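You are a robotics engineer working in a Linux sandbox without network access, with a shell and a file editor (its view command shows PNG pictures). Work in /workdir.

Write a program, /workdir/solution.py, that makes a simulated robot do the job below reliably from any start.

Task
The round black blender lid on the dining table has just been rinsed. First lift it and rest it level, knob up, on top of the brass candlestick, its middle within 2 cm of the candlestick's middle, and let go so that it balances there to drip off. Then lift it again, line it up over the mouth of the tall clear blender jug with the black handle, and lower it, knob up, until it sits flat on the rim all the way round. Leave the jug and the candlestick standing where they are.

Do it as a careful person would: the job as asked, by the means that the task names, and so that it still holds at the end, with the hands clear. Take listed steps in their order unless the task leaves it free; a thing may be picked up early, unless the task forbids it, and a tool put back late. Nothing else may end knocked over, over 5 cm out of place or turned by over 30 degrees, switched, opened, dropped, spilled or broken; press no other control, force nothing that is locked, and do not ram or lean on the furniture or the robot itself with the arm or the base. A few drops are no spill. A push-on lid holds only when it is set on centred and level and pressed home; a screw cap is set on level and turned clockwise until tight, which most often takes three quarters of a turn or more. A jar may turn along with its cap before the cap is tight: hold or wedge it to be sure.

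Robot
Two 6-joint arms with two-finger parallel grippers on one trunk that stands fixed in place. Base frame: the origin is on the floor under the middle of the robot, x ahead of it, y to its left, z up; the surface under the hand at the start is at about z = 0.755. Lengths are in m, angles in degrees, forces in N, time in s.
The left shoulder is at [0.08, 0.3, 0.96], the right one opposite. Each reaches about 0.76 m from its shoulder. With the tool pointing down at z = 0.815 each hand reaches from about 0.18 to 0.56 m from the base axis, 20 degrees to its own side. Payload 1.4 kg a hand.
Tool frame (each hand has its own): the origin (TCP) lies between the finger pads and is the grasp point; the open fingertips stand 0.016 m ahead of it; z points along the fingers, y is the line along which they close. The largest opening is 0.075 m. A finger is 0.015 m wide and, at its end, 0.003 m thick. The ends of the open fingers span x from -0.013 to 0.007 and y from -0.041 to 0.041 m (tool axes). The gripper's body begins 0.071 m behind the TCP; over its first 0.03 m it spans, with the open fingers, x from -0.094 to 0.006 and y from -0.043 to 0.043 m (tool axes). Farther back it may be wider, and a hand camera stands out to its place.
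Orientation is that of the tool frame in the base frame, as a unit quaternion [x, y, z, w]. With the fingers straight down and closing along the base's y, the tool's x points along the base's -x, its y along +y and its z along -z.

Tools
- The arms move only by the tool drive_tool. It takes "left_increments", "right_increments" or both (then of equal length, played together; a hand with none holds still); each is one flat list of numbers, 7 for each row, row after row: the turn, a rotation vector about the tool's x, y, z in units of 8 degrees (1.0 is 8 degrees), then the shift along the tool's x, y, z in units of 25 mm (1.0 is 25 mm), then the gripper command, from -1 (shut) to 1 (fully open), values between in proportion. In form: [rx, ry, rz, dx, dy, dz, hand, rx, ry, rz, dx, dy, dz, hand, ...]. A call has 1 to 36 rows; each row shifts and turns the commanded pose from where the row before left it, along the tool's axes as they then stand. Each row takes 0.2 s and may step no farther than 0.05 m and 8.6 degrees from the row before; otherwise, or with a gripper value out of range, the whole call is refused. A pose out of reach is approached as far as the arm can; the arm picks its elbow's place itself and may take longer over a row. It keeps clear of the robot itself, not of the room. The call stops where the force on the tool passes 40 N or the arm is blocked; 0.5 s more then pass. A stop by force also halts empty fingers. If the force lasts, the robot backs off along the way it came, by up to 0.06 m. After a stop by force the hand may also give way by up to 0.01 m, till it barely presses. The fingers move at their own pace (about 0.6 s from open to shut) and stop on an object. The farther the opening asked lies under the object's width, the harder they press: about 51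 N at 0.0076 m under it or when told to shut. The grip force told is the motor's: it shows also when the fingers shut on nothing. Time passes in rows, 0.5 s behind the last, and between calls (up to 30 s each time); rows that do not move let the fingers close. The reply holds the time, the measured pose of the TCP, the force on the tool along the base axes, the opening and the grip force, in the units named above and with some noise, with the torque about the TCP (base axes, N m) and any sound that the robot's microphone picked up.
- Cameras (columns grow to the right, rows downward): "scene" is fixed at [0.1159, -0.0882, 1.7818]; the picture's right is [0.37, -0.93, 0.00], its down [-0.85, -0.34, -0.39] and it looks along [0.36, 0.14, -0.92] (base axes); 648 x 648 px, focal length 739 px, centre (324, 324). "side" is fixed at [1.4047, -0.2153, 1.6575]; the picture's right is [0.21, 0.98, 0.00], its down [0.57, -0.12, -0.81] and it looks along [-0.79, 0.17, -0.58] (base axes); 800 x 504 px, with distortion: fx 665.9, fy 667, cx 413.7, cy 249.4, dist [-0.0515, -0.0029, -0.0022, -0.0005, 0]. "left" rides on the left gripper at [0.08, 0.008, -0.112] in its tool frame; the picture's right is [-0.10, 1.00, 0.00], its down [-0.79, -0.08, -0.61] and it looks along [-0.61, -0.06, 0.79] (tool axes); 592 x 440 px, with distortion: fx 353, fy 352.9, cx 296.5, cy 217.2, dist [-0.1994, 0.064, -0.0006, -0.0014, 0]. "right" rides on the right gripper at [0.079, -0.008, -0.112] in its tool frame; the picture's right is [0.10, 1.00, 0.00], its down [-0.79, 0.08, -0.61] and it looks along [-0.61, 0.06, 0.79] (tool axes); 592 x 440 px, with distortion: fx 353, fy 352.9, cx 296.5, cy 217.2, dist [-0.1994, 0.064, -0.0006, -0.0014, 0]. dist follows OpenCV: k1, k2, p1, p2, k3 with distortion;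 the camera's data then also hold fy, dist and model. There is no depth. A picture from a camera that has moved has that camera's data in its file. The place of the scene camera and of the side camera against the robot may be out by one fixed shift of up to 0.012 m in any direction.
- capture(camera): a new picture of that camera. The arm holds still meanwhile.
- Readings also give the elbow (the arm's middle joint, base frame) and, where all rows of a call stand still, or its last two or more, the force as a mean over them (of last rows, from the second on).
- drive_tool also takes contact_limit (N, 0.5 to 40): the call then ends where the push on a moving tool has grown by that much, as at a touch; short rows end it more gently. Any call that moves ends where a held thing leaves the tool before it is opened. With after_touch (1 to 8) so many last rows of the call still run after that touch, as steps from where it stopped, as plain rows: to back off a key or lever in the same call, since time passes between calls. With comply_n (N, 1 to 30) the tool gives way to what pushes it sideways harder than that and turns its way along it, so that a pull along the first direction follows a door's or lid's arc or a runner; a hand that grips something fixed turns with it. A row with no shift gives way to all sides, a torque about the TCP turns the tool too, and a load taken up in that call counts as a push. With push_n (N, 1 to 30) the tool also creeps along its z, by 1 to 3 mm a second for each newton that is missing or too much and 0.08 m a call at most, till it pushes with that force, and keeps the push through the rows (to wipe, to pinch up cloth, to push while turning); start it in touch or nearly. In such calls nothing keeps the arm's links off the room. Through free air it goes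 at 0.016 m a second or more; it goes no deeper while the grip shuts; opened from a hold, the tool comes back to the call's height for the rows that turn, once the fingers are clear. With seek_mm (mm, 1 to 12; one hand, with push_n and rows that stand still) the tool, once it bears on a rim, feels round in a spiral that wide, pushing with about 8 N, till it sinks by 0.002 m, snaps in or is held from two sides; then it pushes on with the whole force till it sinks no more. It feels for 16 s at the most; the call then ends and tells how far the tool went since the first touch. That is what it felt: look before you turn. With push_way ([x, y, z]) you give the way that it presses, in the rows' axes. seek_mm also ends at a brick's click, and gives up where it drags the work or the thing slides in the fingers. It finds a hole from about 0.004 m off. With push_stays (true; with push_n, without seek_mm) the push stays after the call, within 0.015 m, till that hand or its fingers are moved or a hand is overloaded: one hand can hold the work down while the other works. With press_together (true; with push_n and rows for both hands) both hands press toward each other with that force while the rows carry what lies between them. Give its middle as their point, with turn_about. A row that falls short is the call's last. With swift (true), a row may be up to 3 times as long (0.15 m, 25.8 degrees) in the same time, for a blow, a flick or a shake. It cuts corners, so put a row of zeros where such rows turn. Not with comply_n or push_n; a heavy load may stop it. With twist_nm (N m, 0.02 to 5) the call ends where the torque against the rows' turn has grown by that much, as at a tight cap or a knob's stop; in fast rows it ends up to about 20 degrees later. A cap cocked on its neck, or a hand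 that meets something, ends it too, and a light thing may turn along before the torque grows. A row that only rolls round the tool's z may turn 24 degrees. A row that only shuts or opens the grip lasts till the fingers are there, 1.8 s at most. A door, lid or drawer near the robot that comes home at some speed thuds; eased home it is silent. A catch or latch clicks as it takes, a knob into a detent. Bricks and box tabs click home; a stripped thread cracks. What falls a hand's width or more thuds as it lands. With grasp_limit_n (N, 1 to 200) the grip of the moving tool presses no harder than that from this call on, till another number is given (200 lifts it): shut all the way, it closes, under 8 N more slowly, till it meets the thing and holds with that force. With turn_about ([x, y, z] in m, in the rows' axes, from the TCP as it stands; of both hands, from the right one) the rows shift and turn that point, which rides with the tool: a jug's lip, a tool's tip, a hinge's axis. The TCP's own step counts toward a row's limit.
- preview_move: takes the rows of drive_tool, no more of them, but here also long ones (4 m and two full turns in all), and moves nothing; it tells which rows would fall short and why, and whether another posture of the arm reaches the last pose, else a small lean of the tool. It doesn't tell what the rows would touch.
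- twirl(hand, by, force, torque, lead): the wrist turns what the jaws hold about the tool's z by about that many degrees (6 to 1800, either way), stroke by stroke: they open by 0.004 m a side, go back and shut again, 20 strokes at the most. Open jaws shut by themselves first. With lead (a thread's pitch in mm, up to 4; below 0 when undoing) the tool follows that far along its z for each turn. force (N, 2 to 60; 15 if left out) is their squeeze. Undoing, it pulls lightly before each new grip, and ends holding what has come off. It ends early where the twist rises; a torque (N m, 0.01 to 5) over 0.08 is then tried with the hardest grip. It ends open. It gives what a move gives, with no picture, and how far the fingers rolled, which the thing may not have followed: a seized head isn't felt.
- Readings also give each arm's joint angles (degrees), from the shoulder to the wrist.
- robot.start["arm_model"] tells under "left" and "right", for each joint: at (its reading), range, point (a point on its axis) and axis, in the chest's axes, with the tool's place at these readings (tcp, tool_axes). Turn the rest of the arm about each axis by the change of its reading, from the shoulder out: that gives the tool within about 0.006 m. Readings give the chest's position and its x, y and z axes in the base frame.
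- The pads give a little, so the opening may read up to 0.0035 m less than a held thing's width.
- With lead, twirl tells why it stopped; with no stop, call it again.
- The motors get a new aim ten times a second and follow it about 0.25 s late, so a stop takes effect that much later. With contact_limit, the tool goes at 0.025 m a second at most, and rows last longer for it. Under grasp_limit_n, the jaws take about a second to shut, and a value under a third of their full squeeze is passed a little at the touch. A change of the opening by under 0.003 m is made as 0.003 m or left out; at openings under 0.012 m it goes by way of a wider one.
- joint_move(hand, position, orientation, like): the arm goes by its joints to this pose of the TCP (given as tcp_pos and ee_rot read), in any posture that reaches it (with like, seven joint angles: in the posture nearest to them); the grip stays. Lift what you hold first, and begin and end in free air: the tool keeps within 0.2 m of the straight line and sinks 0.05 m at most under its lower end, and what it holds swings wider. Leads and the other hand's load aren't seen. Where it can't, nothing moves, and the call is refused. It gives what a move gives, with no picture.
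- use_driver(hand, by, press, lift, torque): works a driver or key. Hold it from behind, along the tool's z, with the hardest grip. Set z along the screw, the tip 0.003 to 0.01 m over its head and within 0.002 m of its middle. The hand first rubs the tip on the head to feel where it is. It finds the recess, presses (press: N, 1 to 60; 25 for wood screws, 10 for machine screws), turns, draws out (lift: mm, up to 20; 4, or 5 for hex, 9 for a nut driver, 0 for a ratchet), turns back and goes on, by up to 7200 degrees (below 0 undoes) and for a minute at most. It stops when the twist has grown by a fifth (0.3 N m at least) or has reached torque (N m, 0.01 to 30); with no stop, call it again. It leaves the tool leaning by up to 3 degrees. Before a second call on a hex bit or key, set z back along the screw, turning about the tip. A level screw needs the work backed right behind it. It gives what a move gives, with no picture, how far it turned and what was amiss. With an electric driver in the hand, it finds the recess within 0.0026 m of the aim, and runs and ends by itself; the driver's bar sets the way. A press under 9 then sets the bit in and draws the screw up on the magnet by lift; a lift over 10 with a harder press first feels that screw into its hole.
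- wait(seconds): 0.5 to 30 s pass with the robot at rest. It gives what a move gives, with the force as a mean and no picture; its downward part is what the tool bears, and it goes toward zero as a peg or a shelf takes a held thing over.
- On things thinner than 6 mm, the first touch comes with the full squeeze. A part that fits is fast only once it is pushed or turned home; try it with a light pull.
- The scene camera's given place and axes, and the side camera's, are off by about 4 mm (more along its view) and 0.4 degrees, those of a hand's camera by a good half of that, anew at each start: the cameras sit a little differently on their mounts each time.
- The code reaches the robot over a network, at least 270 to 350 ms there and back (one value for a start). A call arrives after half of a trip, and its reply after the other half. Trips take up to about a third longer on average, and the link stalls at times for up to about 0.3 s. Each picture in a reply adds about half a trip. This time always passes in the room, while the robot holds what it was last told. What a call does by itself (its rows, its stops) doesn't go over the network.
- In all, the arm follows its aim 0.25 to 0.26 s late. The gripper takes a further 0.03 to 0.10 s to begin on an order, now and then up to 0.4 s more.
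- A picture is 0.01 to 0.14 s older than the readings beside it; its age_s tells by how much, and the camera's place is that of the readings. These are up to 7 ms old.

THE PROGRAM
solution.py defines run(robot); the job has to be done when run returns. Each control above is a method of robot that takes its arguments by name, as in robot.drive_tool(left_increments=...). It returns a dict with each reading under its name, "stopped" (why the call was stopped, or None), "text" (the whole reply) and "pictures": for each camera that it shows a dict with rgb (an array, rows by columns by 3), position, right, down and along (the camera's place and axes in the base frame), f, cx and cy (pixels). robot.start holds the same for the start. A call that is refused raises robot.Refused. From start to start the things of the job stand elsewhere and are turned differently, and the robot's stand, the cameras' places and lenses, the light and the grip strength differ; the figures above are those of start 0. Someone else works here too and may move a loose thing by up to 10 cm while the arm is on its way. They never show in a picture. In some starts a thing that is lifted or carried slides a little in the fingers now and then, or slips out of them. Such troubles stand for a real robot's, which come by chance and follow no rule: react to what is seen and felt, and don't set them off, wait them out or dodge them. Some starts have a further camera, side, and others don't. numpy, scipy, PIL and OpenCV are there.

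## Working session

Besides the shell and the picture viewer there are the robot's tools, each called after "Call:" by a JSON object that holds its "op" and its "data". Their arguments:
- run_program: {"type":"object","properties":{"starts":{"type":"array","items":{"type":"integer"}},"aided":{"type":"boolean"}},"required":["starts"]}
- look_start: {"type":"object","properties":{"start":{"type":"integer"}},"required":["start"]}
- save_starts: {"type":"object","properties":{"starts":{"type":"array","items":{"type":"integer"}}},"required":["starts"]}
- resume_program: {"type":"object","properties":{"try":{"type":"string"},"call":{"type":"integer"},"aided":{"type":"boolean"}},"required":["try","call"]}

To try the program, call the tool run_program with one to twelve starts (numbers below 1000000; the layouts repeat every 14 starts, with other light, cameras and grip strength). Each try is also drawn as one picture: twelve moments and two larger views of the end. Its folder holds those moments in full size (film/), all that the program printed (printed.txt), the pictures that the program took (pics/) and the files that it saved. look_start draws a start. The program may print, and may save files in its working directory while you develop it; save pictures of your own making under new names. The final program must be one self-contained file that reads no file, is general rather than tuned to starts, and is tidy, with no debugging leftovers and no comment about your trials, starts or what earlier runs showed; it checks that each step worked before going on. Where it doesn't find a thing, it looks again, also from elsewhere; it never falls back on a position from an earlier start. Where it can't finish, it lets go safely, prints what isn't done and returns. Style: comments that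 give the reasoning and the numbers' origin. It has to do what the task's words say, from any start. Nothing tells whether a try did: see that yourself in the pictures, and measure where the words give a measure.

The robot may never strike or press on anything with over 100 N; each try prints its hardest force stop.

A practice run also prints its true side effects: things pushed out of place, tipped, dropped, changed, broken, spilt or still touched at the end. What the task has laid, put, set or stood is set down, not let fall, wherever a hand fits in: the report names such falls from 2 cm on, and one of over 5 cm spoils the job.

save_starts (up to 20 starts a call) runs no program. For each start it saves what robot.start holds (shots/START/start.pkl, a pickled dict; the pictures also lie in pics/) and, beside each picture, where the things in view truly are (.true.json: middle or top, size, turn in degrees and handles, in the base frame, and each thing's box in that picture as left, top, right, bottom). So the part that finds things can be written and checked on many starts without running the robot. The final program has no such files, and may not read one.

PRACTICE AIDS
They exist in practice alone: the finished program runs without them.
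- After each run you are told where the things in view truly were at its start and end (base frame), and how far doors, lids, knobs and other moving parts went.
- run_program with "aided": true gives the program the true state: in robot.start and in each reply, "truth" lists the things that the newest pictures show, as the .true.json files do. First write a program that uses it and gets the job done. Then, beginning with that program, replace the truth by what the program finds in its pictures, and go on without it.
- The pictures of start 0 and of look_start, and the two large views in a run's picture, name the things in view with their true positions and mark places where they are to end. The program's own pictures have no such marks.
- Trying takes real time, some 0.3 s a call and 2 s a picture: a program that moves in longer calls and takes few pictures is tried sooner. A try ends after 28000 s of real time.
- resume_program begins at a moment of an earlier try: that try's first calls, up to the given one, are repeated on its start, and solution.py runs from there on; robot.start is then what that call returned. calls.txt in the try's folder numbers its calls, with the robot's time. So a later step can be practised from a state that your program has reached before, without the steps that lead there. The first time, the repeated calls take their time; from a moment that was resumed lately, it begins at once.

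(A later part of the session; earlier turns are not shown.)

View /workdir/m0.png

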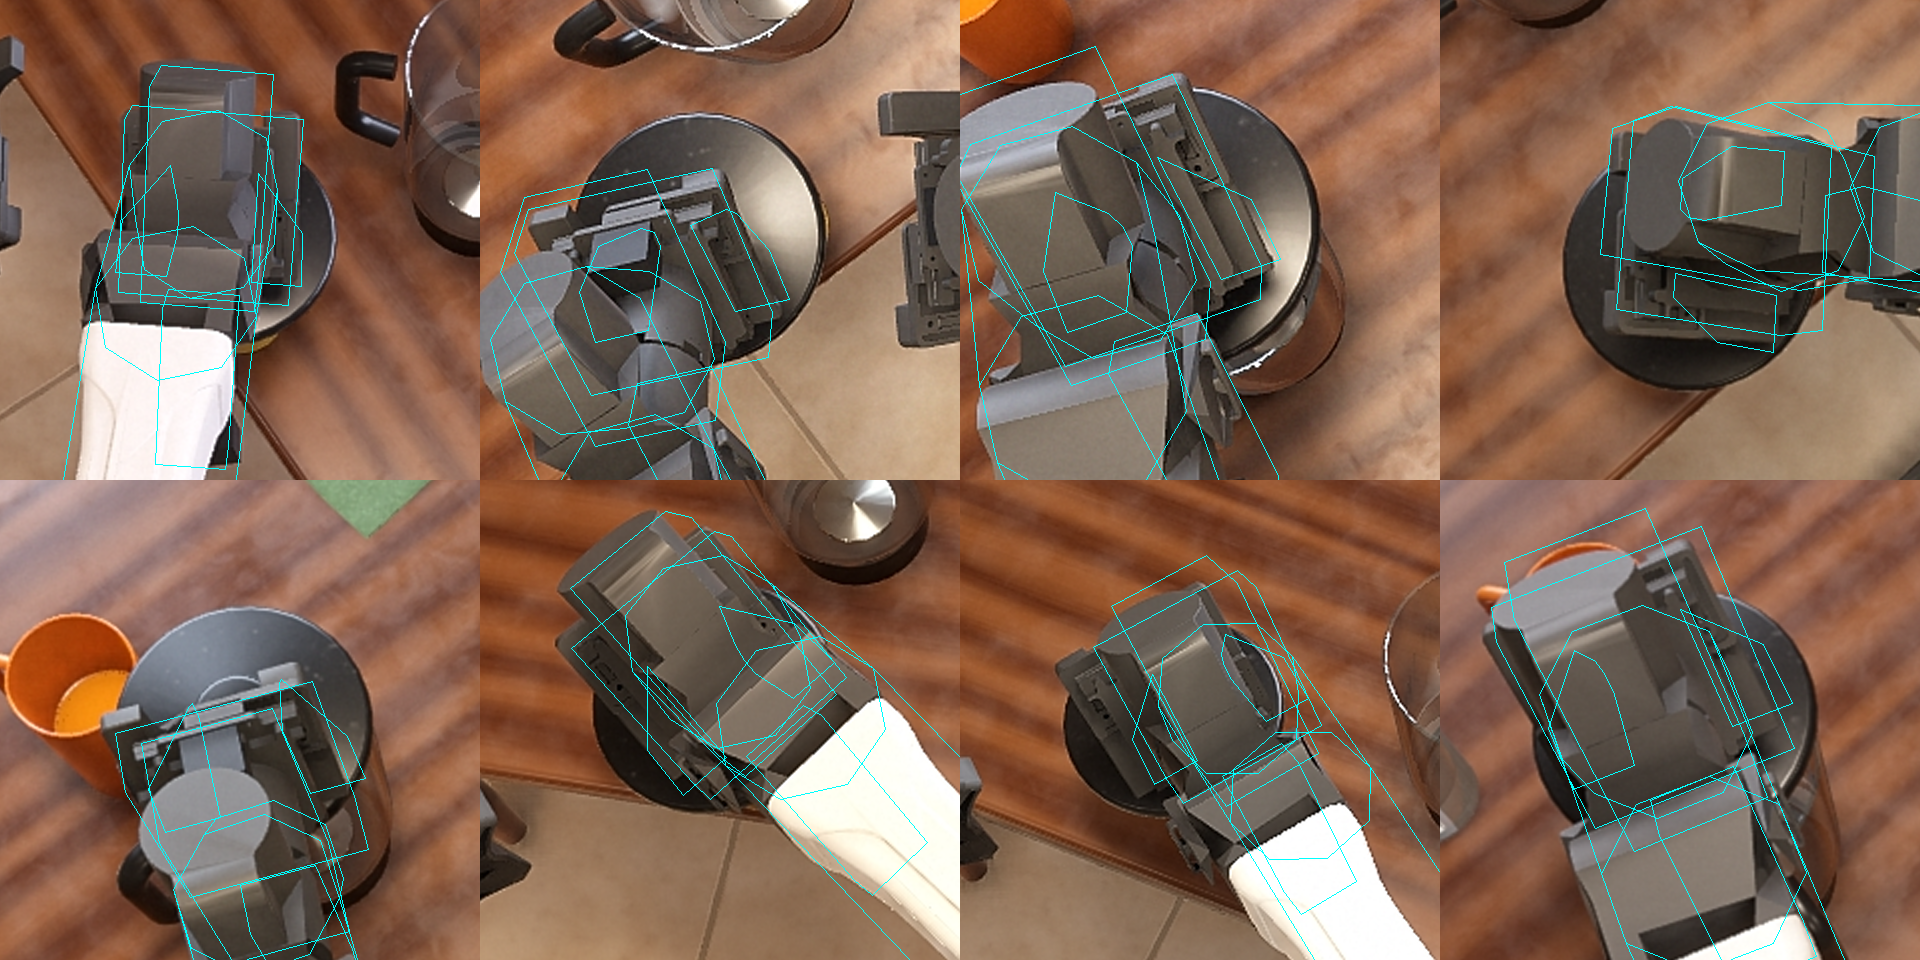

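```bash
cd /workdir && ls && cat build.sh && wc -l src/* && cat src/a_head.py src/b_vision.py
```

```text
__pycache__
aided.py
build.sh
cal.py
common.py
data.py
devhead.py
fcal.py
fing.py
fitplay.py
fits.pkl
jl.py
kin.py
lidfits.pkl
m0.png
m1.png
o0.txt
o1.txt
pics
runs
shots
show.py
solution.py
src
src_v1
start0
t1.py
t10.py
t11.py
t12.py
t13.py
t14.py
t15.py
t16.py
t17.py
t18.py
t19.py
t2.py
t20.py
t21.py
t3.py
t4.py
t5.py
t6.py
t7.py
t8.py
t9.py
tomo_jug.pkl
tomo_stick.pkl
v1.py
v2.py
vis.py
#!/bin/bash
# build.sh dev [fault file] | final
cd /workdir/src
if [ "$1" = dev ]; then cat a_head.py b_vision.py c_arm.py d_plan.py e_eyes.py f_job.py dev_log.py z_dev.py $2 > ../solution.py
else cat a_head.py b_vision.py c_arm.py d_plan.py e_eyes.py f_job.py | grep -v '#DEV$' > ../solution.py; fi
python -m py_compile ../solution.py && wc -l ../solution.py
   33 src/a_head.py
   89 src/aided_task.py
  342 src/b_vision.py
  150 src/c_arm.py
  122 src/d_plan.py
   24 src/dev_log.py
  127 src/e_eyes.py
  354 src/f_job.py
   57 src/z_dev.py
 1298 total
"""Rest the blender lid on the brass candlestick, then seat it on the blender jug."""
import copy
import itertools

import cv2
import numpy as np
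from scipy.spatial.transform import Rotation

UP = np.array([0.0, 0.0, 1.0])
TABLE = 0.755  # height of the table top, from the task


def turn(vector):
    """Rotation matrix of a rotation vector in radians."""
    return cv2.Rodrigues(np.asarray(vector, float))[0]


def turn_vector(matrix):
    return Rotation.from_matrix(matrix).as_rotvec()


def unit(vector):
    return vector / np.linalg.norm(vector)


def heading(degrees):
    return np.array([np.cos(np.radians(degrees)), np.sin(np.radians(degrees)), 0.0])


def tool_axes(yaw, tilt):
    """Tool with level jaws whose fingers lean from straight down toward yaw."""
    return Rotation.from_euler("ZY", [yaw, -tilt], degrees=True).as_matrix() @ np.diag([-1.0, 1.0, -1.0])


# ---------------------------------------------------------------- shapes

class Turned:
    """A shape turned on a lathe: its profile (radius, height) in mm from the foot upward.

    Rings are circles that show as a line even where they are no outline.
    Above the height solid the shape is clear glass and hides nothing.
    """

    def __init__(self, profile, rings=(), solid=np.inf):
        self.profile = np.array([(0, profile[0][1]), *profile, (0, profile[-1][1])]) / 1000
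        self.rings = np.reshape(rings, (-1, 2)) / 1000
        self.radius, self.height = self.profile.max(axis=0)
        self.solid = min(solid / 1000, self.height)

    def lines(self, eye, spacing):
        """Points and directions of the lines seen from eye, in the shape's own frame."""
        distance, towards = np.hypot(*eye[:2]), np.arctan2(eye[1], eye[0])
        steps = np.diff(self.profile, axis=0)
        normals = steps[:, ::-1] * [1, -1]
        points, directions = [], []

        def add_circle(r, z, faces=None):
            count = int(2 * np.pi * r / spacing) + 4
            angles = np.arange(count) * 2 * np.pi / count
            if faces is not None:  # an edge is an outline where just one of its two faces is seen
                seen = [nr * (distance * np.cos(angles) - r) + nz * (eye[2] - z) > 0 for nr, nz in faces]
                angles = angles[seen[0] != seen[1]]
            cos, sin = np.cos(angles + towards), np.sin(angles + towards)
            points.append(np.c_[r * cos, r * sin, np.full(len(cos), z)])
            directions.append(np.c_[-sin, cos, np.zeros(len(cos))])

        for r, z in self.rings:
            add_circle(r, z)
        for i, (r, z) in enumerate(self.profile[1:-1], 1):
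            convex = steps[i] @ normals[i - 1] < 0
            if convex and not (self.rings == (r, z)).all(axis=1).any():
                add_circle(r, z, normals[i - 1:i + 1])
        for (r, z), (dr, dz), (nr, nz) in zip(self.profile, steps, normals):
            count = round(np.hypot(dr, dz) / spacing)
            cosine = (r * nr - nz * (eye[2] - z)) / (nr * distance) if nr else 1
            if abs(cosine) < 1 and count:  # the two lines along which the view grazes this cone
                for angle in (towards + np.arccos(cosine), towards - np.arccos(cosine)):
                    out = np.array([np.cos(angle), np.sin(angle), 0])
                    along = dr * out + dz * UP
                    points.append(r * out + z * UP + np.outer((np.arange(count) + 0.5) / count, along))
                    directions.append(np.tile(unit(along), (count, 1)))
        points, directions = np.vstack(points), np.vstack(directions)
        rays = eye - points
        rays /= np.linalg.norm(rays, axis=1)[:, None]
        probes = points[:, None] + np.geomspace(0.002, 2 * self.radius, 24)[:, None] * rays[:, None]
        heights = probes[..., 2]
        radii = np.interp(heights, self.profile[1:-1, 1], self.profile[1:-1, 0])
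        inside = (heights > 2e-4) & (heights < self.solid - 2e-4) & (np.hypot(*probes.T[:2]).T < radii - 4e-4)
        return points[~inside.any(axis=1)], directions[~inside.any(axis=1)]


class Fingers:
    """The edges of the open fingers that stand out against the room in a hand's camera (tool frame, mm)."""

    def __init__(self, corners):
        self.corners = np.array(corners) / 1000

    def lines(self, eye, spacing):
        points, directions = [], []
        for side in (-1, 1):
            corners = self.corners * [1, side, 1]
            for start, step in zip(corners, np.diff(corners, axis=0)):
                count = round(np.linalg.norm(step) / spacing) + 1
                points.append(start + np.outer((np.arange(count) + 0.5) / count, step))
                directions.append(np.tile(unit(step), (count, 1)))
        return np.vstack(points), np.vstack(directions)


LID = Turned([(60.3, 0), (63.5, 12), (71.3, 12.2), (72, 13.4), (72, 21.1), (70.3, 23.2), (22.9, 26.7),
              (24.3, 32), (24.2, 35.2), (21.1, 37.5), (8, 39)], rings=[(70.3, 23.2), (22.9, 26.7), (21.1, 37.5)])
STICK = Turned([(36, 0), (36, 4.6), (11.8, 14), (6.5, 29), (11.6, 39.7), (6.5, 49), (13.2, 61), (13.7, 85)],
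               rings=[(36, 4.6), (11.6, 39.7), (13.7, 85)])
JUG = Turned([(50.8, 0), (51, 31.5), (58.5, 50), (61.5, 63), (68, 205)],
             rings=[(29.5, 28), (51, 31.5), (68, 205)], solid=28)
FINGERS = Fingers([(-37.7, 37.5, -31.3), (-17.4, 37.5, 1.2), (-5.1, 37.5, 15), (5.1, 37.5, 15.3), (6.2, 39.8, 14.9),
                   (7.5, 43.7, -13.7), (9.2, 46.9, -26.3)])


# ---------------------------------------------------------------- seeing

LOOSE = (0.03, 0.03, 0.03, 8, 8, 0.01)  # a turned shape's spin cannot be seen, so it is held
STANDING = (0.03, 0.03, 0.0002, 0.02, 0.02, 0.01)
FIXED = (1e-7,) * 6


class Placed:
    """Something with an estimated pose, and the doubt about the first guess at that pose.

    doubt holds standard deviations: m along the base's x, y, z, then degrees about them.
    """

    def __init__(self, pos, rot, doubt):
        self.place(pos, rot, doubt)

    def place(self, pos, rot, doubt):
        self.pos, self.rot = np.array(pos, float), np.array(rot, float)
        self.guess = self.pos, self.rot
        self.doubt = np.r_[doubt[:3], np.radians(doubt[3:])]

    def move(self, step):
        self.pos, self.rot = self.pos + step[:3], turn(step[3:]) @ self.rot

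    def drift(self):
        return np.r_[self.pos - self.guess[0], turn_vector(self.rot @ self.guess[1].T)]


class Thing(Placed):
    """A shape at a place: pos is the middle of its foot."""

    def __init__(self, shape, pos, doubt, rot=np.eye(3)):
        super().__init__(pos, rot, doubt)
        self.shape = shape

    def tilt(self):
        return np.degrees(np.arccos(min(1.0, self.rot[2, 2])))

    def lean(self):
        """The shortest turn from upright to this thing's axis."""
        axis = np.cross(UP, self.rot[:, 2])
        return turn(axis / max(np.linalg.norm(axis), 1e-9) * np.radians(self.tilt()))

    def hull(self, grown):
        """Points round the shape, grown on all sides."""
        middle = self.shape.height / 2
        points = [(r + grown) * heading(angle) + (z + grown * np.sign(z - middle)) * UP
                  for r, z in self.shape.profile for angle in range(0, 360, 20)]
        return self.pos + np.array(points) @ self.rot.T


class Camera(Placed):
    """The camera of a picture. The columns of rot are the picture's right, down and along."""

    def __init__(self, picture, doubt):
        axes = np.array([picture["right"], picture["down"], picture["along"]]).T
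        super().__init__(picture["position"], Rotation.from_matrix(axes).as_matrix(), doubt)
        self.focal = np.array([picture["f"], picture.get("fy", picture["f"])])
        self.centre = np.array([picture["cx"], picture["cy"]])
        self.dist = picture.get("dist", np.zeros(5))

    def pixels(self, points):
        local = (points - self.pos) @ self.rot
        flat = local[..., :2] / np.maximum(local[..., 2:], 1e-3)
        x, y = flat[..., 0], flat[..., 1]
        k1, k2, p1, p2, k3 = self.dist
        r2 = x * x + y * y
        bent = flat * (1 + r2 * (k1 + r2 * (k2 + r2 * k3)))[..., None]
        bent += np.stack([2 * p1 * x * y + p2 * (r2 + 2 * x * x), p1 * (r2 + 2 * y * y) + 2 * p2 * x * y], -1)
        return bent * self.focal + self.centre

    def slopes(self, points):
        """How far each point's pixel moves per metre along x, y and z (points by 2 by 3)."""
        at = self.pixels(points)
        return np.stack([(self.pixels(points + 1e-5 * axis) - at) / 1e-5 for axis in np.eye(3)], axis=-1)


class View:
    """A picture with its edges, and what may hide things in it."""

    def __init__(self, rgb, camera):
        self.rgb, self.camera = np.asarray(rgb, np.float32), camera
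        self.blockers = np.zeros((0, 4))  # balls (x, y, z, radius) that may stand in the line of sight
        self.covered = np.zeros(self.rgb.shape[:2], np.uint8)  # pixels that are known to show something nearer
        # Brightness, flattened toward white, and two colour ratios: neither shadows on the wood
        # nor highlights on the lid change the ratios, and the glass shows as a loss of colour.
        red, green, blue = cv2.GaussianBlur(self.rgb, (0, 0), 0.7).transpose(2, 0, 1)
        bright = (red + green + blue) / 3
        colours = np.dstack([300 * bright / (bright + 120), 100 * (red - green) / (bright + 40),
                                  100 * ((red + green) / 2 - blue) / (bright + 40)])
        self.dx, self.dy = (cv2.Sobel(colours, cv2.CV_32F, *order, scale=1 / 8) for order in ((1, 0), (0, 1)))
        xx, xy, yy = ((a * b).sum(axis=2) for a, b in ((self.dx, self.dx), (self.dx, self.dy), (self.dy, self.dy)))
        # An edge counts in full once it is well above the picture's grain (its flattest quarter).
        self.faint = 1 + 2 * np.sqrt(np.percentile(xx + yy, 25))
        field = np.dstack([xx - yy, 2 * xy]) / (xx + yy + self.faint ** 2)[..., None]
        self.field = cv2.GaussianBlur(field, (0, 0), 1.3)  # edge directions, as doubled angles

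    def pinned(self, play=1e-7):
        """The same view with a camera of its own, which adjust may only shift by about play."""
        view = copy.copy(self)
        view.camera = copy.copy(self.camera)
        view.camera.place(self.camera.pos, self.camera.rot, (play,) * 3 + FIXED[3:])
        return view

    def coarser(self, shrink):
        """The same view, pinned, with pixels so many times as large."""
        if shrink <= 1:
            return self.pinned()
        camera = self.pinned().camera
        camera.focal, camera.centre = camera.focal / shrink, (camera.centre + 0.5) / shrink - 0.5
        rgb, covered = (cv2.resize(image, None, fx=1 / shrink, fy=1 / shrink, interpolation=cv2.INTER_AREA)
                        for image in (self.rgb, self.covered))
        view = View(rgb, camera)
        view.blockers, view.covered = self.blockers, covered
        return view

    def without(self, *hulls):
        """The same view, blind to what lies behind these clouds of points."""
        view = copy.copy(self)
        view.covered = self.covered.copy()
        for corners in hulls:
            outline = cv2.convexHull(self.camera.pixels(corners).round().astype(np.int32))
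            cv2.fillConvexPoly(view.covered, outline, 1)
            cv2.polylines(view.covered, [outline], True, 1, 5)
        return view

    def outline(self, thing, spacing=3):
        """Visible points on a thing's lines, about so many pixels apart: in space, in the picture, and their normals."""
        camera = self.camera
        eye = (camera.pos - thing.pos) @ thing.rot
        points, directions = thing.shape.lines(eye, spacing * np.linalg.norm(eye) / camera.focal[0])
        points, directions = thing.pos + points @ thing.rot.T, directions @ thing.rot.T
        at = camera.pixels(points)
        along = (camera.pixels(points + 1e-4 * directions) - at) / 1e-4
        speed = np.linalg.norm(along, axis=1)
        rays = points - camera.pos
        reach = np.linalg.norm(rays, axis=1)
        height, width = self.covered.shape
        # Lines that run nearly along the ray crowd into a few pixels and tell nothing.
        keep = (speed * reach > 0.2 * camera.focal[0]) & (at > 3).all(axis=1) & (at < (width - 4, height - 4)).all(axis=1)
        column, row = np.clip(at.round(), 0, (width - 1, height - 1)).astype(int).T
        keep &= (self.covered[row, column] == 0) | (reach < 0.125)  # the fingers are no nearer than that
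        to_balls = self.blockers[:, :3] - camera.pos
        depth = rays @ to_balls.T / reach[:, None]
        miss = (to_balls ** 2).sum(axis=1) - depth ** 2
        keep &= ~((miss < self.blockers[:, 3] ** 2) & (depth > 0) & (depth < reach[:, None])).any(axis=1)
        return points[keep], at[keep], along[keep, ::-1] * [1, -1] / speed[keep, None]

    def edges(self, at, normals, spread):
        """For each point: how far along its normal the best edge lies, and how good it is (0 to 1)."""
        offsets = np.arange(-2.5 * spread - 1, 2.5 * spread + 1.1, 0.5)
        tangents = normals[:, ::-1] * [1, -1]
        dx = dy = 0
        for aside in (-1.2, 0, 1.2):
            probes = (at + aside * tangents)[:, None] + offsets[:, None] * normals[:, None]
            dx, dy = dx + sample(self.dx, probes) / 3, dy + sample(self.dy, probes) / 3
        across, along = (((dx * d[:, :1, None] + dy * d[:, 1:, None]) ** 2).sum(axis=2) for d in (normals, tangents))
        strength = np.sqrt(across)
        before, middle, after = strength[:, :-2], strength[:, 1:-1], strength[:, 2:]
        good = (across / (across + 8 * along + self.faint ** 2))[:, 1:-1] * ((middle >= before) & (middle > after))
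        best = np.argmax(good * middle ** 0.3 * np.exp(-0.5 * (offsets[1:-1] / (1.5 * spread)) ** 2), axis=1)
        before, middle, after, good = (a[np.arange(len(at)), best] for a in (before, middle, after, good))
        between = 0.25 * (after - before) / np.maximum(2 * middle - before - after, 1e-6)
        return offsets[1:-1][best] + np.clip(between, -0.25, 0.25), good

    def support(self, thing):
        """The share of a thing's visible lines that lies on edges; it counts for less if little is visible."""
        _, at, normals = self.outline(thing)
        if len(at) < 15:
            return 0.0
        offsets, good = self.edges(at, normals, 1.0)
        return np.sum(good * np.exp(-0.5 * (offsets / 0.9) ** 2)) / (len(at) + 10)


def sample(image, at):
    at = at.astype(np.float32)
    return cv2.remap(image, at[..., 0], at[..., 1], cv2.INTER_LINEAR, borderMode=cv2.BORDER_REPLICATE)


def adjust(pairs, spreads=(3, 2, 1.5, 1, 1, 0.8, 0.8)):
    """Move cameras and things, within their doubts, until each (view, thing) pair's lines lie on its edges.

    Each round looks for edges within about its spread (pixels) and takes one least-squares step.
    """
    poses = list({id(pose): pose for view, thing in pairs for pose in (view.camera, thing)}.values())
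    slot = {id(pose): slice(6 * i, 6 * i + 6) for i, pose in enumerate(poses)}
    prior = np.concatenate([pose.doubt for pose in poses]) ** -2.0
    for spread in spreads:
        normal = np.diag(prior)
        pull = -prior * np.concatenate([pose.drift() for pose in poses])
        for view, thing in pairs:
            points, at, normals = view.outline(thing)
            if len(points) < 15:
                continue
            offsets, good = view.edges(at, normals, spread)
            # Neighbours share their errors, so a whole outline counts as some 30 points of 0.4 pixel each.
            weights = good ** 2 / (1 + (offsets / spread) ** 2) ** 2 * min(1, 30 / len(points)) / 0.4 ** 2
            slope = np.einsum("ni,nij->nj", normals, view.camera.slopes(points))
            jacobian = np.zeros((len(points), len(prior)))
            jacobian[:, slot[id(thing)]] = np.c_[slope, np.cross(points - thing.pos, slope)]
            jacobian[:, slot[id(view.camera)]] = -np.c_[slope, np.cross(points - view.camera.pos, slope)]
            normal += jacobian.T @ (weights[:, None] * jacobian)
            pull += jacobian.T @ (weights * offsets)
        step = np.linalg.solve(normal, pull)
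        for pose in poses:
            pose.move(step[slot[id(pose)]])


def slide(view, guess, reach):
    """Slide a guess by up to reach to where its lines best fit the edges. Returns (score, thing).

    What stands on something slides along the table. Anything else swings round the
    camera, since a hand camera's direction is known much less well than its place.
    """
    camera, thing = view.camera, copy.copy(guess)
    points, at, normals = view.outline(guess, 5)
    if len(points) < 12:
        return 0.0, thing
    ray, standing = guess.pos - camera.pos, guess.doubt[2] < 0.001
    axes = np.eye(3)[:2] if standing else np.linalg.svd([ray])[2][1:] / np.linalg.norm(ray)
    motions = axes if standing else np.cross(axes, points[:, None] - camera.pos)
    step = 2 * np.linalg.norm(ray) / camera.focal[0]  # two pixels
    line = step * np.arange(-int(reach / step) - 1, int(reach / step) + 2)
    shifts = np.stack(np.meshgrid(line, line), axis=-1).reshape(-1, 2)
    field = sample(view.field, at[:, None] + shifts @ (motions @ camera.slopes(points).transpose(0, 2, 1)))
    nx, ny = normals.T
    scores = (nx * nx - ny * ny) @ field[..., 0] + 2 * nx * ny @ field[..., 1]
    best = shifts[scores.argmax()] @ axes
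    thing.move(np.r_[best, 0, 0, 0] if standing else np.r_[turn(best) @ ray - ray, best])
    thing.guess = thing.pos, thing.rot
    return scores.max() / (len(points) + 10), thing


def match(view, guesses, reach, tries=5):
    """Slide each guess into place and refine the best ones. Returns distinct (support, thing) pairs, best first."""
    # A thing that is near is first sought in a coarser picture, where it is some 100 pixels wide.
    width = 2 * guesses[0].shape.radius * view.camera.focal[0] / np.linalg.norm(guesses[0].pos - view.camera.pos)
    fine, coarse = view.coarser(width / 200), view.coarser(width / 100)
    found = []
    for _, thing in sorted((slide(coarse, guess, reach) for guess in guesses), key=lambda entry: -entry[0])[:tries]:
        adjust([(coarse, thing)], (3, 3, 2, 1.5))
        adjust([(fine, thing)])
        found.append((fine.support(thing), thing))
    found.sort(key=lambda entry: -entry[0])
    at = view.camera.pixels(np.array([thing.pos for _, thing in found]))
    return [entry for i, entry in enumerate(found) if (np.linalg.norm(at[:i] - at[i], axis=1) > 3).all()]


def around(view, shape, pos, rot, depths, rolls, pitches):
    """Guesses around an expected pose: nearer and farther, and leaning to either side and to and fro."""
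    middle = pos + rot[:, 2] * shape.height / 2
    ray = unit(middle - view.camera.pos)
    guesses = []
    for farther, roll, pitch in itertools.product(depths, rolls, pitches):
        leant = turn(np.radians(roll * ray + pitch * unit(np.cross(ray, UP)))) @ rot
        guesses.append(Thing(shape, middle + farther * ray - leant[:, 2] * shape.height / 2, LOOSE, leant))
    return guesses
```

```bash
cd /workdir && cat src/c_arm.py src/d_plan.py
```

```text
# ---------------------------------------------------------------- the arms

# Half the dead band that friction leaves in each joint (commanded minus read angle,
# moving one way against moving the other), taken a little small so as not to overshoot.
SLACK = np.radians([0.15, 0.40, 0.45, 0.30, 0.15, 0.20])
MIN_ELBOW = np.radians(24)  # the arm is straight at 16 degrees, and hard to steer near it
CAMERA = np.array([0.08, 0.0, -0.112])  # hand camera in the tool frame
# Balls (x, y, z, radius in the tool frame) that cover fingers, rails, wrist and camera.
HAND_BALLS = np.array(
    [(x, side * y, z, r) for side in (-1, 1) for x, y, z, r in
     [(-0.003, 0.040, 0.005, 0.012), (-0.018, 0.047, -0.035, 0.026),
      (-0.020, 0.045, -0.078, 0.030), (-0.070, 0.045, -0.078, 0.030)]]
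    + [(-0.044, 0, -0.12, 0.045), (-0.10, 0, -0.125, 0.035), (-0.05, 0, -0.17, 0.06), (-0.044, 0, -0.24, 0.05),
       (0.04, 0, -0.125, 0.016), (*CAMERA, 0.022)])
# Corners of one open finger (tool frame), from its outline in the hand's camera.
FINGER = np.array([(-5, 37.5, 15.5), (6, 37.5, 15.5), (6, 40, 15.5), (11, 68, -52), (11, 37.5, -52),
                   (-20, 37.5, 1), (-60, 37.5, -62), (-20, 66, -45)]) / 1000


class Arm:
    """Kinematics of one arm, and moves that allow for the friction in its joints."""

    def __init__(self, robot, hand):
        self.robot, self.hand = robot, hand
        model = robot.start["arm_model"][hand]
        chest, axes = np.array(robot.start["chest position"]), np.array(robot.start["chest axes"])
        self.joints = [i for i, (low, high) in enumerate(model["range"]) if high > low]
        self.zero = np.radians(model["at"])[self.joints]
        self.low, self.high = np.radians(model["range"])[self.joints].T + np.radians([[3], [-3]])
        self.low[2] = MIN_ELBOW
        self.points = chest + np.array(model["point"])[self.joints] @ axes
        self.axes = np.array([unit(a) for a in np.array(model["axis"])[self.joints] @ axes])
        self.tool = (chest + np.array(model["tcp"]) @ axes,
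                     Rotation.from_matrix((np.array(model["tool_axes"]) @ axes).T).as_matrix())
        self.shoulder = self.points[0]
        self.grip = 1.0
        self.side = np.zeros(6)  # at which end of its dead band each joint lies: -1 to 1
        self.sag = np.zeros(6)  # what each joint gives under the weight it bears
        self.read(robot.start)
        self.aim = self.pos, self.rot  # the commanded pose

    def read(self, reply):
        self.pos = np.array(reply[self.hand + "_tcp_pos"])
        self.rot = Rotation.from_quat(reply[self.hand + "_ee_rot"]).as_matrix()
        self.width = reply[self.hand + "_grip_width"]
        # Joint angles are read to 0.1 degree only; the tool's pose gives them more finely.
        angles = np.radians(reply[self.hand + "_joint angles"])[self.joints]
        refined = self.solve(self.pos, self.rot, angles, limits=False)
        self.q = angles if refined is None else refined

    def chain(self, q):
        """Joint points, joint axes and the tool's place and axes at joint angles q."""
        rot, shift, points, axes = np.eye(3), np.zeros(3), [], []
        for point, axis, angle in zip(self.points, self.axes, q - self.zero):
            points.append(rot @ point + shift)
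            axes.append(rot @ axis)
            rot = rot @ turn(axis * angle)
            shift = points[-1] - rot @ point
        return np.array(points), np.array(axes), rot @ self.tool[0] + shift, rot @ self.tool[1]

    def solve(self, pos, rot, q=None, limits=True):
        """Joint angles near q for a tool pose (damped Newton steps), or None."""
        q = self.zero.copy() if q is None else q.copy()
        for _ in range(30):
            points, axes, at, facing = self.chain(q)
            error = np.r_[pos - at, 0.2 * turn_vector(rot @ facing.T)]
            if np.linalg.norm(error) < 5e-5:
                return q
            jacobian = np.vstack([np.cross(axes, at - points).T, 0.2 * axes.T])
            step = np.linalg.solve(jacobian.T @ jacobian + 1e-6 * np.eye(6), jacobian.T @ error)
            q += step / max(1.0, np.abs(step).max() / 0.4)
            if limits:
                q = np.clip(q, self.low, self.high)
        return None

    def bearing(self, point):
        """Direction from the shoulder to a point, in degrees."""
        return np.degrees(np.arctan2(point[1] - self.shoulder[1], point[0] - self.shoulder[0]))

    def balls(self, q):
        """Balls (x, y, z, radius) that cover hand and forearm."""
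        points, _, at, facing = self.chain(q)
        forearm = [(*(points[3] + share * (points[2] - points[3])), 0.05) for share in (0.3, 0.6, 0.9)]
        return np.vstack([np.c_[at + HAND_BALLS[:, :3] @ facing.T, HAND_BALLS[:, 3]], forearm])

    def hulls(self, q, width):
        """Clouds of points round the parts that hide things: two fingers, rails, motor, camera and links."""
        points, _, at, facing = self.chain(q)
        finger, rails = FINGER + [0, (width - 0.075) / 2, 0], width / 2 + 0.023
        boxes = [((-0.094, 0.006), (-rails, rails), (-0.10, -0.065)), ((-0.125, -0.01), (-0.03, 0.03), (-0.155, -0.10)),
                 ((0, 0.095), (-0.02, 0.02), (-0.135, -0.105))]
        hand = [finger, finger * [1, -1, 1], *(np.array(list(itertools.product(*box))) for box in boxes)]
        ring = 0.038 * np.array([heading(angle) for angle in range(0, 360, 45)])
        links = [np.vstack([points[i] + ring, points[i + 1] + ring]) for i in (2, 3, 4)]
        return [at + corners @ facing.T for corners in hand] + links

    def path(self, poses, step=0.03):
        """Joint angles, one set a row, along straight lines through the poses; None if out of reach."""
        path, q, (pos, rot) = [], self.q, (self.pos, self.rot)
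        for to_pos, to_rot in poses:
            swing = turn_vector(to_rot @ rot.T)
            rows = int(1.3 * max(np.linalg.norm(to_pos - pos) / step, np.linalg.norm(swing) / np.radians(5))) + 1
            # Starting and ending gently keeps the soft joints from swinging past their aim.
            for share in (1 - np.cos(np.pi * np.arange(1, rows + 1) / rows)) / 2:
                q_next = self.solve(pos + share * (to_pos - pos), turn(share * swing) @ rot, q)
                if q_next is None or np.abs(q_next - q).max() > np.radians(25):
                    return None
                q = q_next
                path.append(q)
            pos, rot = to_pos, to_rot
        return path

    def follow(self, path, touching=False):
        """Drive along a path. Each joint is aimed ahead by its dead band in the way it has to go."""
        aims, before = [], self.q
        for q in path:
            # A joint that has less than 0.1 degree to go only takes up that share of its slack.
            self.side = np.clip(self.side + 2 * (q - before) / np.radians(0.1), -1, 1)
            aimed, before = q + self.sag + self.side * SLACK, q
            aims.append(self.chain(aimed)[2:])
        stopped = self.drive(aims)
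        if not stopped and not touching:
            self.sag = np.clip(aimed - self.q - self.side * SLACK, -np.radians(1.5), np.radians(1.5))
        return stopped

    def drive(self, aims, grips=None):
        """Send commanded poses as rows; returns why the robot stopped, or None."""
        rows, (pos, rot) = [], self.aim
        for (to_pos, to_rot), grip in zip(aims, grips or itertools.repeat(self.grip)):
            swing, shift = turn_vector(rot.T @ to_rot), to_pos - pos
            parts = int(max(np.linalg.norm(swing) / np.radians(8.4), np.linalg.norm(shift) / 0.048)) + 1
            for _ in range(parts):
                rows.append([*np.degrees(swing) / parts / 8, *rot.T @ shift / parts / 0.025, grip])
                rot = rot @ turn(swing / parts)
            pos, self.grip = to_pos, grip
        self.aim = pos, rot
        for first in range(0, len(rows), 36):
            flat = [float(value) for row in rows[first:first + 36] for value in row]
            reply = self.robot.drive_tool(**{self.hand + "_increments": flat})
            self.read(reply)
            if reply["stopped"]:
                self.aim, self.side = (self.pos, self.rot), np.zeros(6)
                return reply["stopped"]
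        return None

    def set_grip(self, *grips):
        """Run the fingers through these commands, one a row, with the arm still."""
        return self.drive([self.aim] * len(grips), grips)


# ---------------------------------------------------------------- planning

MARGIN = 0.035  # kept from everything: covers the scene camera's error plus the arm's lag
# Balls that cover the held lid, relative to the TCP.
LID_BALLS = np.array([(*(0.055 * heading(a) - 0.027 * UP), 0.018) for a in range(0, 360, 30)]
                     + [(0, 0, -0.027, 0.018)])


def gaps(arm, q, posts, other, loaded):
    """Distances from the arm to each upright cylinder (x, y, radius, top), the table, the trunk and the other arm."""
    balls = arm.balls(q)
    trunk = (balls[:len(HAND_BALLS), 0] - balls[:len(HAND_BALLS), 3]).min() - 0.12  # the trunk ends at x = 0.12
    if loaded:
        balls = np.vstack([balls, LID_BALLS + [*arm.chain(q)[2], 0]])
    centres, radii = balls[:, :3], balls[:, 3]
    beside = np.linalg.norm(centres[:, None, :2] - posts[:, :2], axis=2) - posts[:, 2]
    above = centres[:, 2:] - posts[:, 3]
    to_posts = np.hypot(np.maximum(beside, 0), np.maximum(above, 0)) - radii[:, None]
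    to_other = np.linalg.norm(centres[:, None] - other[:, :3], axis=2) - radii[:, None] - other[:, 3]
    return np.r_[to_posts.min(axis=0), (centres[:, 2] - radii).min() - TABLE, trunk, to_other.min()]


def find_route(arm, pos, rot, posts, other, loaded=False):
    """The shortest clear path to a pose, straight or by one via point; None if there is none."""
    goal = arm.solve(pos, rot, arm.q)
    if goal is None:
        return None

    def clearance(q):
        return gaps(arm, q, posts, other, loaded)

    def radial(point):
        return turn(UP * np.radians(arm.bearing(point)))

    def length(via):
        return np.linalg.norm(via - arm.pos) + np.linalg.norm(via - pos)

    def via_pose(via):
        # The tool turns with the arm's bearing, so a lid that is level at both ends stays level.
        first, last = radial(arm.pos).T @ arm.rot, radial(pos).T @ rot
        share = np.linalg.norm(via - arm.pos) / length(via)
        return via, radial(via) @ turn(share * turn_vector(last @ first.T)) @ first

    top = max(arm.pos[2], pos[2])
    vias = itertools.product([arm.pos[0], pos[0], *np.arange(0.24, 0.60, 0.02)],
                             np.linspace(arm.pos[1], pos[1], 7), [top, top + 0.07, top + 0.14, top + 0.21])
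    vias = sorted(map(np.array, vias), key=length)
    for margin in (MARGIN, MARGIN / 2):
        # Where an end of the path is itself nearer to a thing, the path may come as near.
        need = np.minimum(margin, np.minimum(clearance(arm.q), clearance(goal)) - 0.004)
        for poses in itertools.chain([[]], ([via_pose(via)] for via in vias)):
            if poses:
                q = arm.solve(*poses[0], goal)
                if q is None or (clearance(q) < need).any():
                    continue
            path = arm.path(poses + [(pos, rot)])
            if path and all((clearance(q) >= need).all() for q in path):
                return path
    return None


def grasp_height(tilt):
    """Height of the TCP over the lid's foot when fingers that lean by tilt degrees take the knob.

    The lid's top is 23 mm high where the open fingertips come down; their corner lies 16 mm
    ahead of the TCP and 7 mm beside it. They stay 4 mm clear, which leaves 8 mm of knob between the pads.
    """
    return 0.0275 + 0.016 * np.cos(np.radians(tilt)) + 0.007 * np.sin(np.radians(tilt))


BEHIND = 0.006  # the TCP stays this far short of the lid's axis, so that the leaning tips meet the knob's middle
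HOVER = 0.045  # the lid arrives this far over its target: the arm's readings may be 15 mm off


def grasp_pose(foot, yaw, tilt):
    return foot + grasp_height(tilt) * UP - BEHIND * heading(yaw), tool_axes(yaw, tilt)


def standoff(yaw, tilt):
    """From the grasp back to where the hand's camera sees the whole lid below its fingers."""
    return -0.09 * heading(yaw) + (0.03 + 0.09 * np.tan(np.radians(max(0, 55 - tilt)))) * UP


def free_yaw(arm, foot, tilt, margin, posts, other):
    """A direction from which the arm can take or leave the lid at foot with margin to spare, or None."""
    for swing in (0, -15, 15, -30, 30, -45, 45):
        yaw = arm.bearing(foot) + swing
        pos, rot = grasp_pose(foot, yaw, tilt)
        farther = margin * heading(arm.bearing(foot))
        for offset in (farther + HOVER * UP, farther, -farther, standoff(yaw, tilt)):
            q = arm.solve(pos + offset, rot)
            if q is None:
                break
            *beside, table, trunk, other_arm = gaps(arm, q, posts, other, False)
            if min(table, trunk) < 0.02 or min(*beside, other_arm) < 0.01:
                break
        else:
            return yaw
    return None


def viewpoints(watcher, aim, distances, tilts, holder, posts, other):
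    """Poses (yaw, pos, rot) from which a free hand's camera sees the point aim just past its fingertips, best first."""
    ray = unit(np.array([0, 0, 0.016]) - CAMERA)
    holder_yaw = np.degrees(np.arctan2(holder.rot[1, 2], holder.rot[0, 2]))
    found = []
    for distance, tilt, swing in itertools.product(distances, tilts, range(-80, 81, 10)):
        yaw = watcher.bearing(aim) + swing
        rot = tool_axes(yaw, tilt)
        pos = aim - rot @ (distance * ray + CAMERA)
        q = watcher.solve(pos, rot, watcher.q)
        if q is None or gaps(watcher, q, posts, other, False).min() < MARGIN:
            continue
        # Looking across the holding arm keeps its gripper out of the way; a bent wrist and a far camera cost.
        across = abs((yaw - holder_yaw + 180) % 360 - 180)
        cost = max(0, 85 - across) + 0.3 * abs(swing) + 300 * distance + 0.3 * abs(tilt - tilts[0])
        # So does anything tall that stands in the line of sight.
        before, aside = ((aim[:2] - posts[:, :2]) @ heading(yaw + angle)[:2] for angle in (0, 90))
        cost += 60 * ((before > 0.1) & (np.abs(aside) < posts[:, 2] + 0.04) & (posts[:, 3] > aim[2] - 0.03)).any()
        found.append((cost, yaw, pos, rot))
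    return [entry[1:] for entry in sorted(found, key=lambda entry: entry[0])]
```

```bash
cd /workdir && cat src/e_eyes.py
```

```text
# ---------------------------------------------------------------- finding and measuring

SURE = 0.38  # support that tells a true outline (0.45 and more) from a chance one (0.3 or so)
SEAT = {STICK: STICK.height, JUG: JUG.height - 0.012}  # where the lid's foot ends; its plug is 12 mm long
# Where to seek things: the part of the table that an arm reaches, beyond the robot's own round foot.
SPOTS = [np.array([x, y, TABLE]) for x in np.arange(0.38, 0.8, 0.1) for y in np.arange(-0.45, 0.5, 0.1)]
# Corners of one open finger and of the rails that the fingers run on (tool frame).
FINGER_HULL = np.array([(-5, 37.5, 15.5), (6, 37.5, 15.5), (6, 40, 15.5), (11, 68, -52), (11, 37.5, -52),
                        (-20, 37.5, 1), (-60, 37.5, -62), (-20, 66, -45)]) / 1000
RAIL_HULL = np.array(list(itertools.product((-0.094, 0.006), (-0.06, 0.06), (-0.10, -0.065))))
# The middle line of the jug's handle: distance from the jug's axis, and height.
HANDLE = np.array([(80, 183), (90, 183), (100, 182), (109, 176), (113, 165), (113, 150), (113, 130),
                   (113, 110), (110, 90), (100, 80)]) / 1000


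class Eyes:
    """Takes pictures and turns them into views."""

    def __init__(self, robot, arms):
        self.robot, self.arms, self.mounts = robot, arms, {}
        for arm in arms:
            # A hand's camera sits a little off its given place; the fingers in its picture show how.
            picture = robot.start["pictures"][arm.hand]
            camera = Camera(picture, (0.002, 0.002, 0.002, 0.25, 0.25, 0.25))
            fingers = Thing(FINGERS, arm.pos, FIXED, arm.rot)
            adjust([(View(picture["rgb"], camera), fingers)], (6, 4, 3, 2, 1.5, 1, 1))
            self.mounts[arm] = arm.rot.T @ (camera.pos - arm.pos), arm.rot.T @ camera.rot

    def hand_view(self, arm):
        picture = self.robot.capture(camera=arm.hand)["pictures"][arm.hand]
        camera = Camera(picture, FIXED)
        camera.place(arm.pos + arm.rot @ self.mounts[arm][0], arm.rot @ self.mounts[arm][1], FIXED)
        finger = FINGER_HULL + [0, (arm.width - 0.075) / 2, 0]
        hulls = (arm.pos + corners @ arm.rot.T for corners in (finger, finger * [1, -1, 1], RAIL_HULL))
        return View(picture["rgb"], camera).without(*hulls)

    def fixed_view(self, name="scene"):
        picture = self.robot.capture(camera=name)["pictures"][name]
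        return View(picture["rgb"], Camera(picture, FIXED))

    def lid_from(self, arm, pos, rot, reach):
        """The lid near an expected pose as the arm's own camera sees it, or None."""
        view = self.hand_view(arm)
        guesses = around(view, LID, pos, rot, reach * np.linspace(-0.5, 0.5, 5), (-4, 0, 4), (-4, 0, 4))
        support, lid = match(view, guesses, reach, 8)[0]
        self.last = support, view, lid  #DEV
        return lid if support > SURE else None


def find_standing(view, shape, spots, reach=0.052, bar=SURE):
    """The shape standing upright within reach of one of the spots, in a fixed camera's view, or None."""
    support, thing = match(view, [Thing(shape, spot, STANDING) for spot in spots], reach)[0]
    find_standing.last = support, thing  #DEV
    return thing if support > bar else None


def handle_bearings(view, jug):
    """Directions from the jug's axis, in degrees, in which a dark band may be its handle."""
    bearings, contrasts = np.arange(0, 360, 4), []
    for bearing in bearings:
        line = jug.pos + HANDLE[:, :1] * heading(bearing) + HANDLE[:, 1:] * UP
        across = np.array([-0.016, -0.003, 0.003, 0.016])[:, None] * heading(bearing + 90)  # it is 18 mm thick
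        light = np.log(sample(view.rgb, view.camera.pixels(line[:, None] + across))[..., 0] + 10)
        contrasts.append(np.mean(light[:, [0, 3]].min(axis=1) - light[:, 1:3].min(axis=1)))
    # Where no direction stands out, many are kept, and the jug gets a wide berth all round.
    return bearings[contrasts >= max(contrasts) - max(0.12, max(contrasts) / 4)]


class Gauge:
    """Measures the lid against its target, in the frame of the scene camera.

    The free hand's camera, which looks from the side, shows height, tilt and sideways offset.
    It shows distance poorly, and the scene camera's view from above makes up for that.
    """

    def __init__(self, eyes, watcher, target):
        self.eyes, self.watcher = eyes, watcher
        self.target = Thing(target.shape, target.pos, FIXED)
        self.station = None  # the pose of the watcher's camera

    def side_view(self, lid):
        """A view from the watcher whose camera is placed by the target in it, or None."""
        view, target = self.eyes.hand_view(self.watcher), self.target
        camera = view.camera
        as_read = camera.pos, camera.rot
        if self.station:
            # A still arm only creeps, and the first picture showed the most of the target.
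            camera.place(*self.station, (0.0006, 0.0006, 0.0006, 0.2, 0.2, 0.2))
            uncovered = view.without(lid.hull(0.004))
            adjust([(uncovered, target)])
            if uncovered.support(target) > 0.3:
                return view
            camera.place(*as_read, FIXED)  # the play in the wrist has let the hand swing
        guesses = around(view, target.shape, target.pos, np.eye(3), np.linspace(-0.03, 0.03, 5), range(-6, 7, 3), (-2, 2))
        support, seen = match(view, guesses, 0.08, 8)[0]
        self.found = support  #DEV
        if support < SURE:
            return None
        # The target stands upright, and in the direction in which the scene camera found it.
        ray, due = seen.lean().T @ (seen.pos - camera.pos), target.pos - camera.pos
        righting = turn(UP * (np.arctan2(due[1], due[0]) - np.arctan2(ray[1], ray[0]))) @ seen.lean().T
        camera.place(target.pos + righting @ (camera.pos - seen.pos), righting @ camera.rot, FIXED)
        self.station = camera.pos, camera.rot
        return view

    def measure(self, expected, reach):
        """The lid within reach of where it is expected, or None unless both cameras agree on it."""
        side = self.side_view(expected)
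        if side is None:
            return None
        above, fits = self.eyes.fixed_view(), []
        # The balls that cover the arms are generous; shrunk a little they hide less of what is in fact seen.
        above.blockers = np.vstack([arm.balls(arm.q) for arm in self.eyes.arms]) * [1, 1, 1, 0.8]
        guesses = around(side, LID, expected.pos, expected.rot, (-reach / 2, 0, reach / 2), (-5, -2.5, 0, 2.5, 5), (-3, 3))
        for _, seen in match(side, guesses, reach, 15)[:2]:
            ray = unit(seen.pos - side.camera.pos)
            nearest = seen.pos + ray * (ray @ (expected.pos - seen.pos))
            for farther in np.linspace(-reach, reach, 2 * round(reach / 0.007) + 1):
                lid = Thing(LID, nearest + farther * ray, LOOSE, seen.rot)
                views = side.pinned(0.0015), above.pinned(0.0015)  # each is tied to the target about that well
                adjust([(view, lid) for view in views], (4, 3, 2, 1.5, 1, 0.8))
                fits.append(([view.support(lid) for view in views], lid))
        supports, lid = max(fits, key=lambda fit: sum(fit[0]))
        self.last = supports, sorted([(round(sum(f[0]),2)) for f in fits if np.linalg.norm(f[1].pos-lid.pos)>.004])[-1:], side, above, lid  #DEV
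        return lid if min(supports) > 0.3 else None
```

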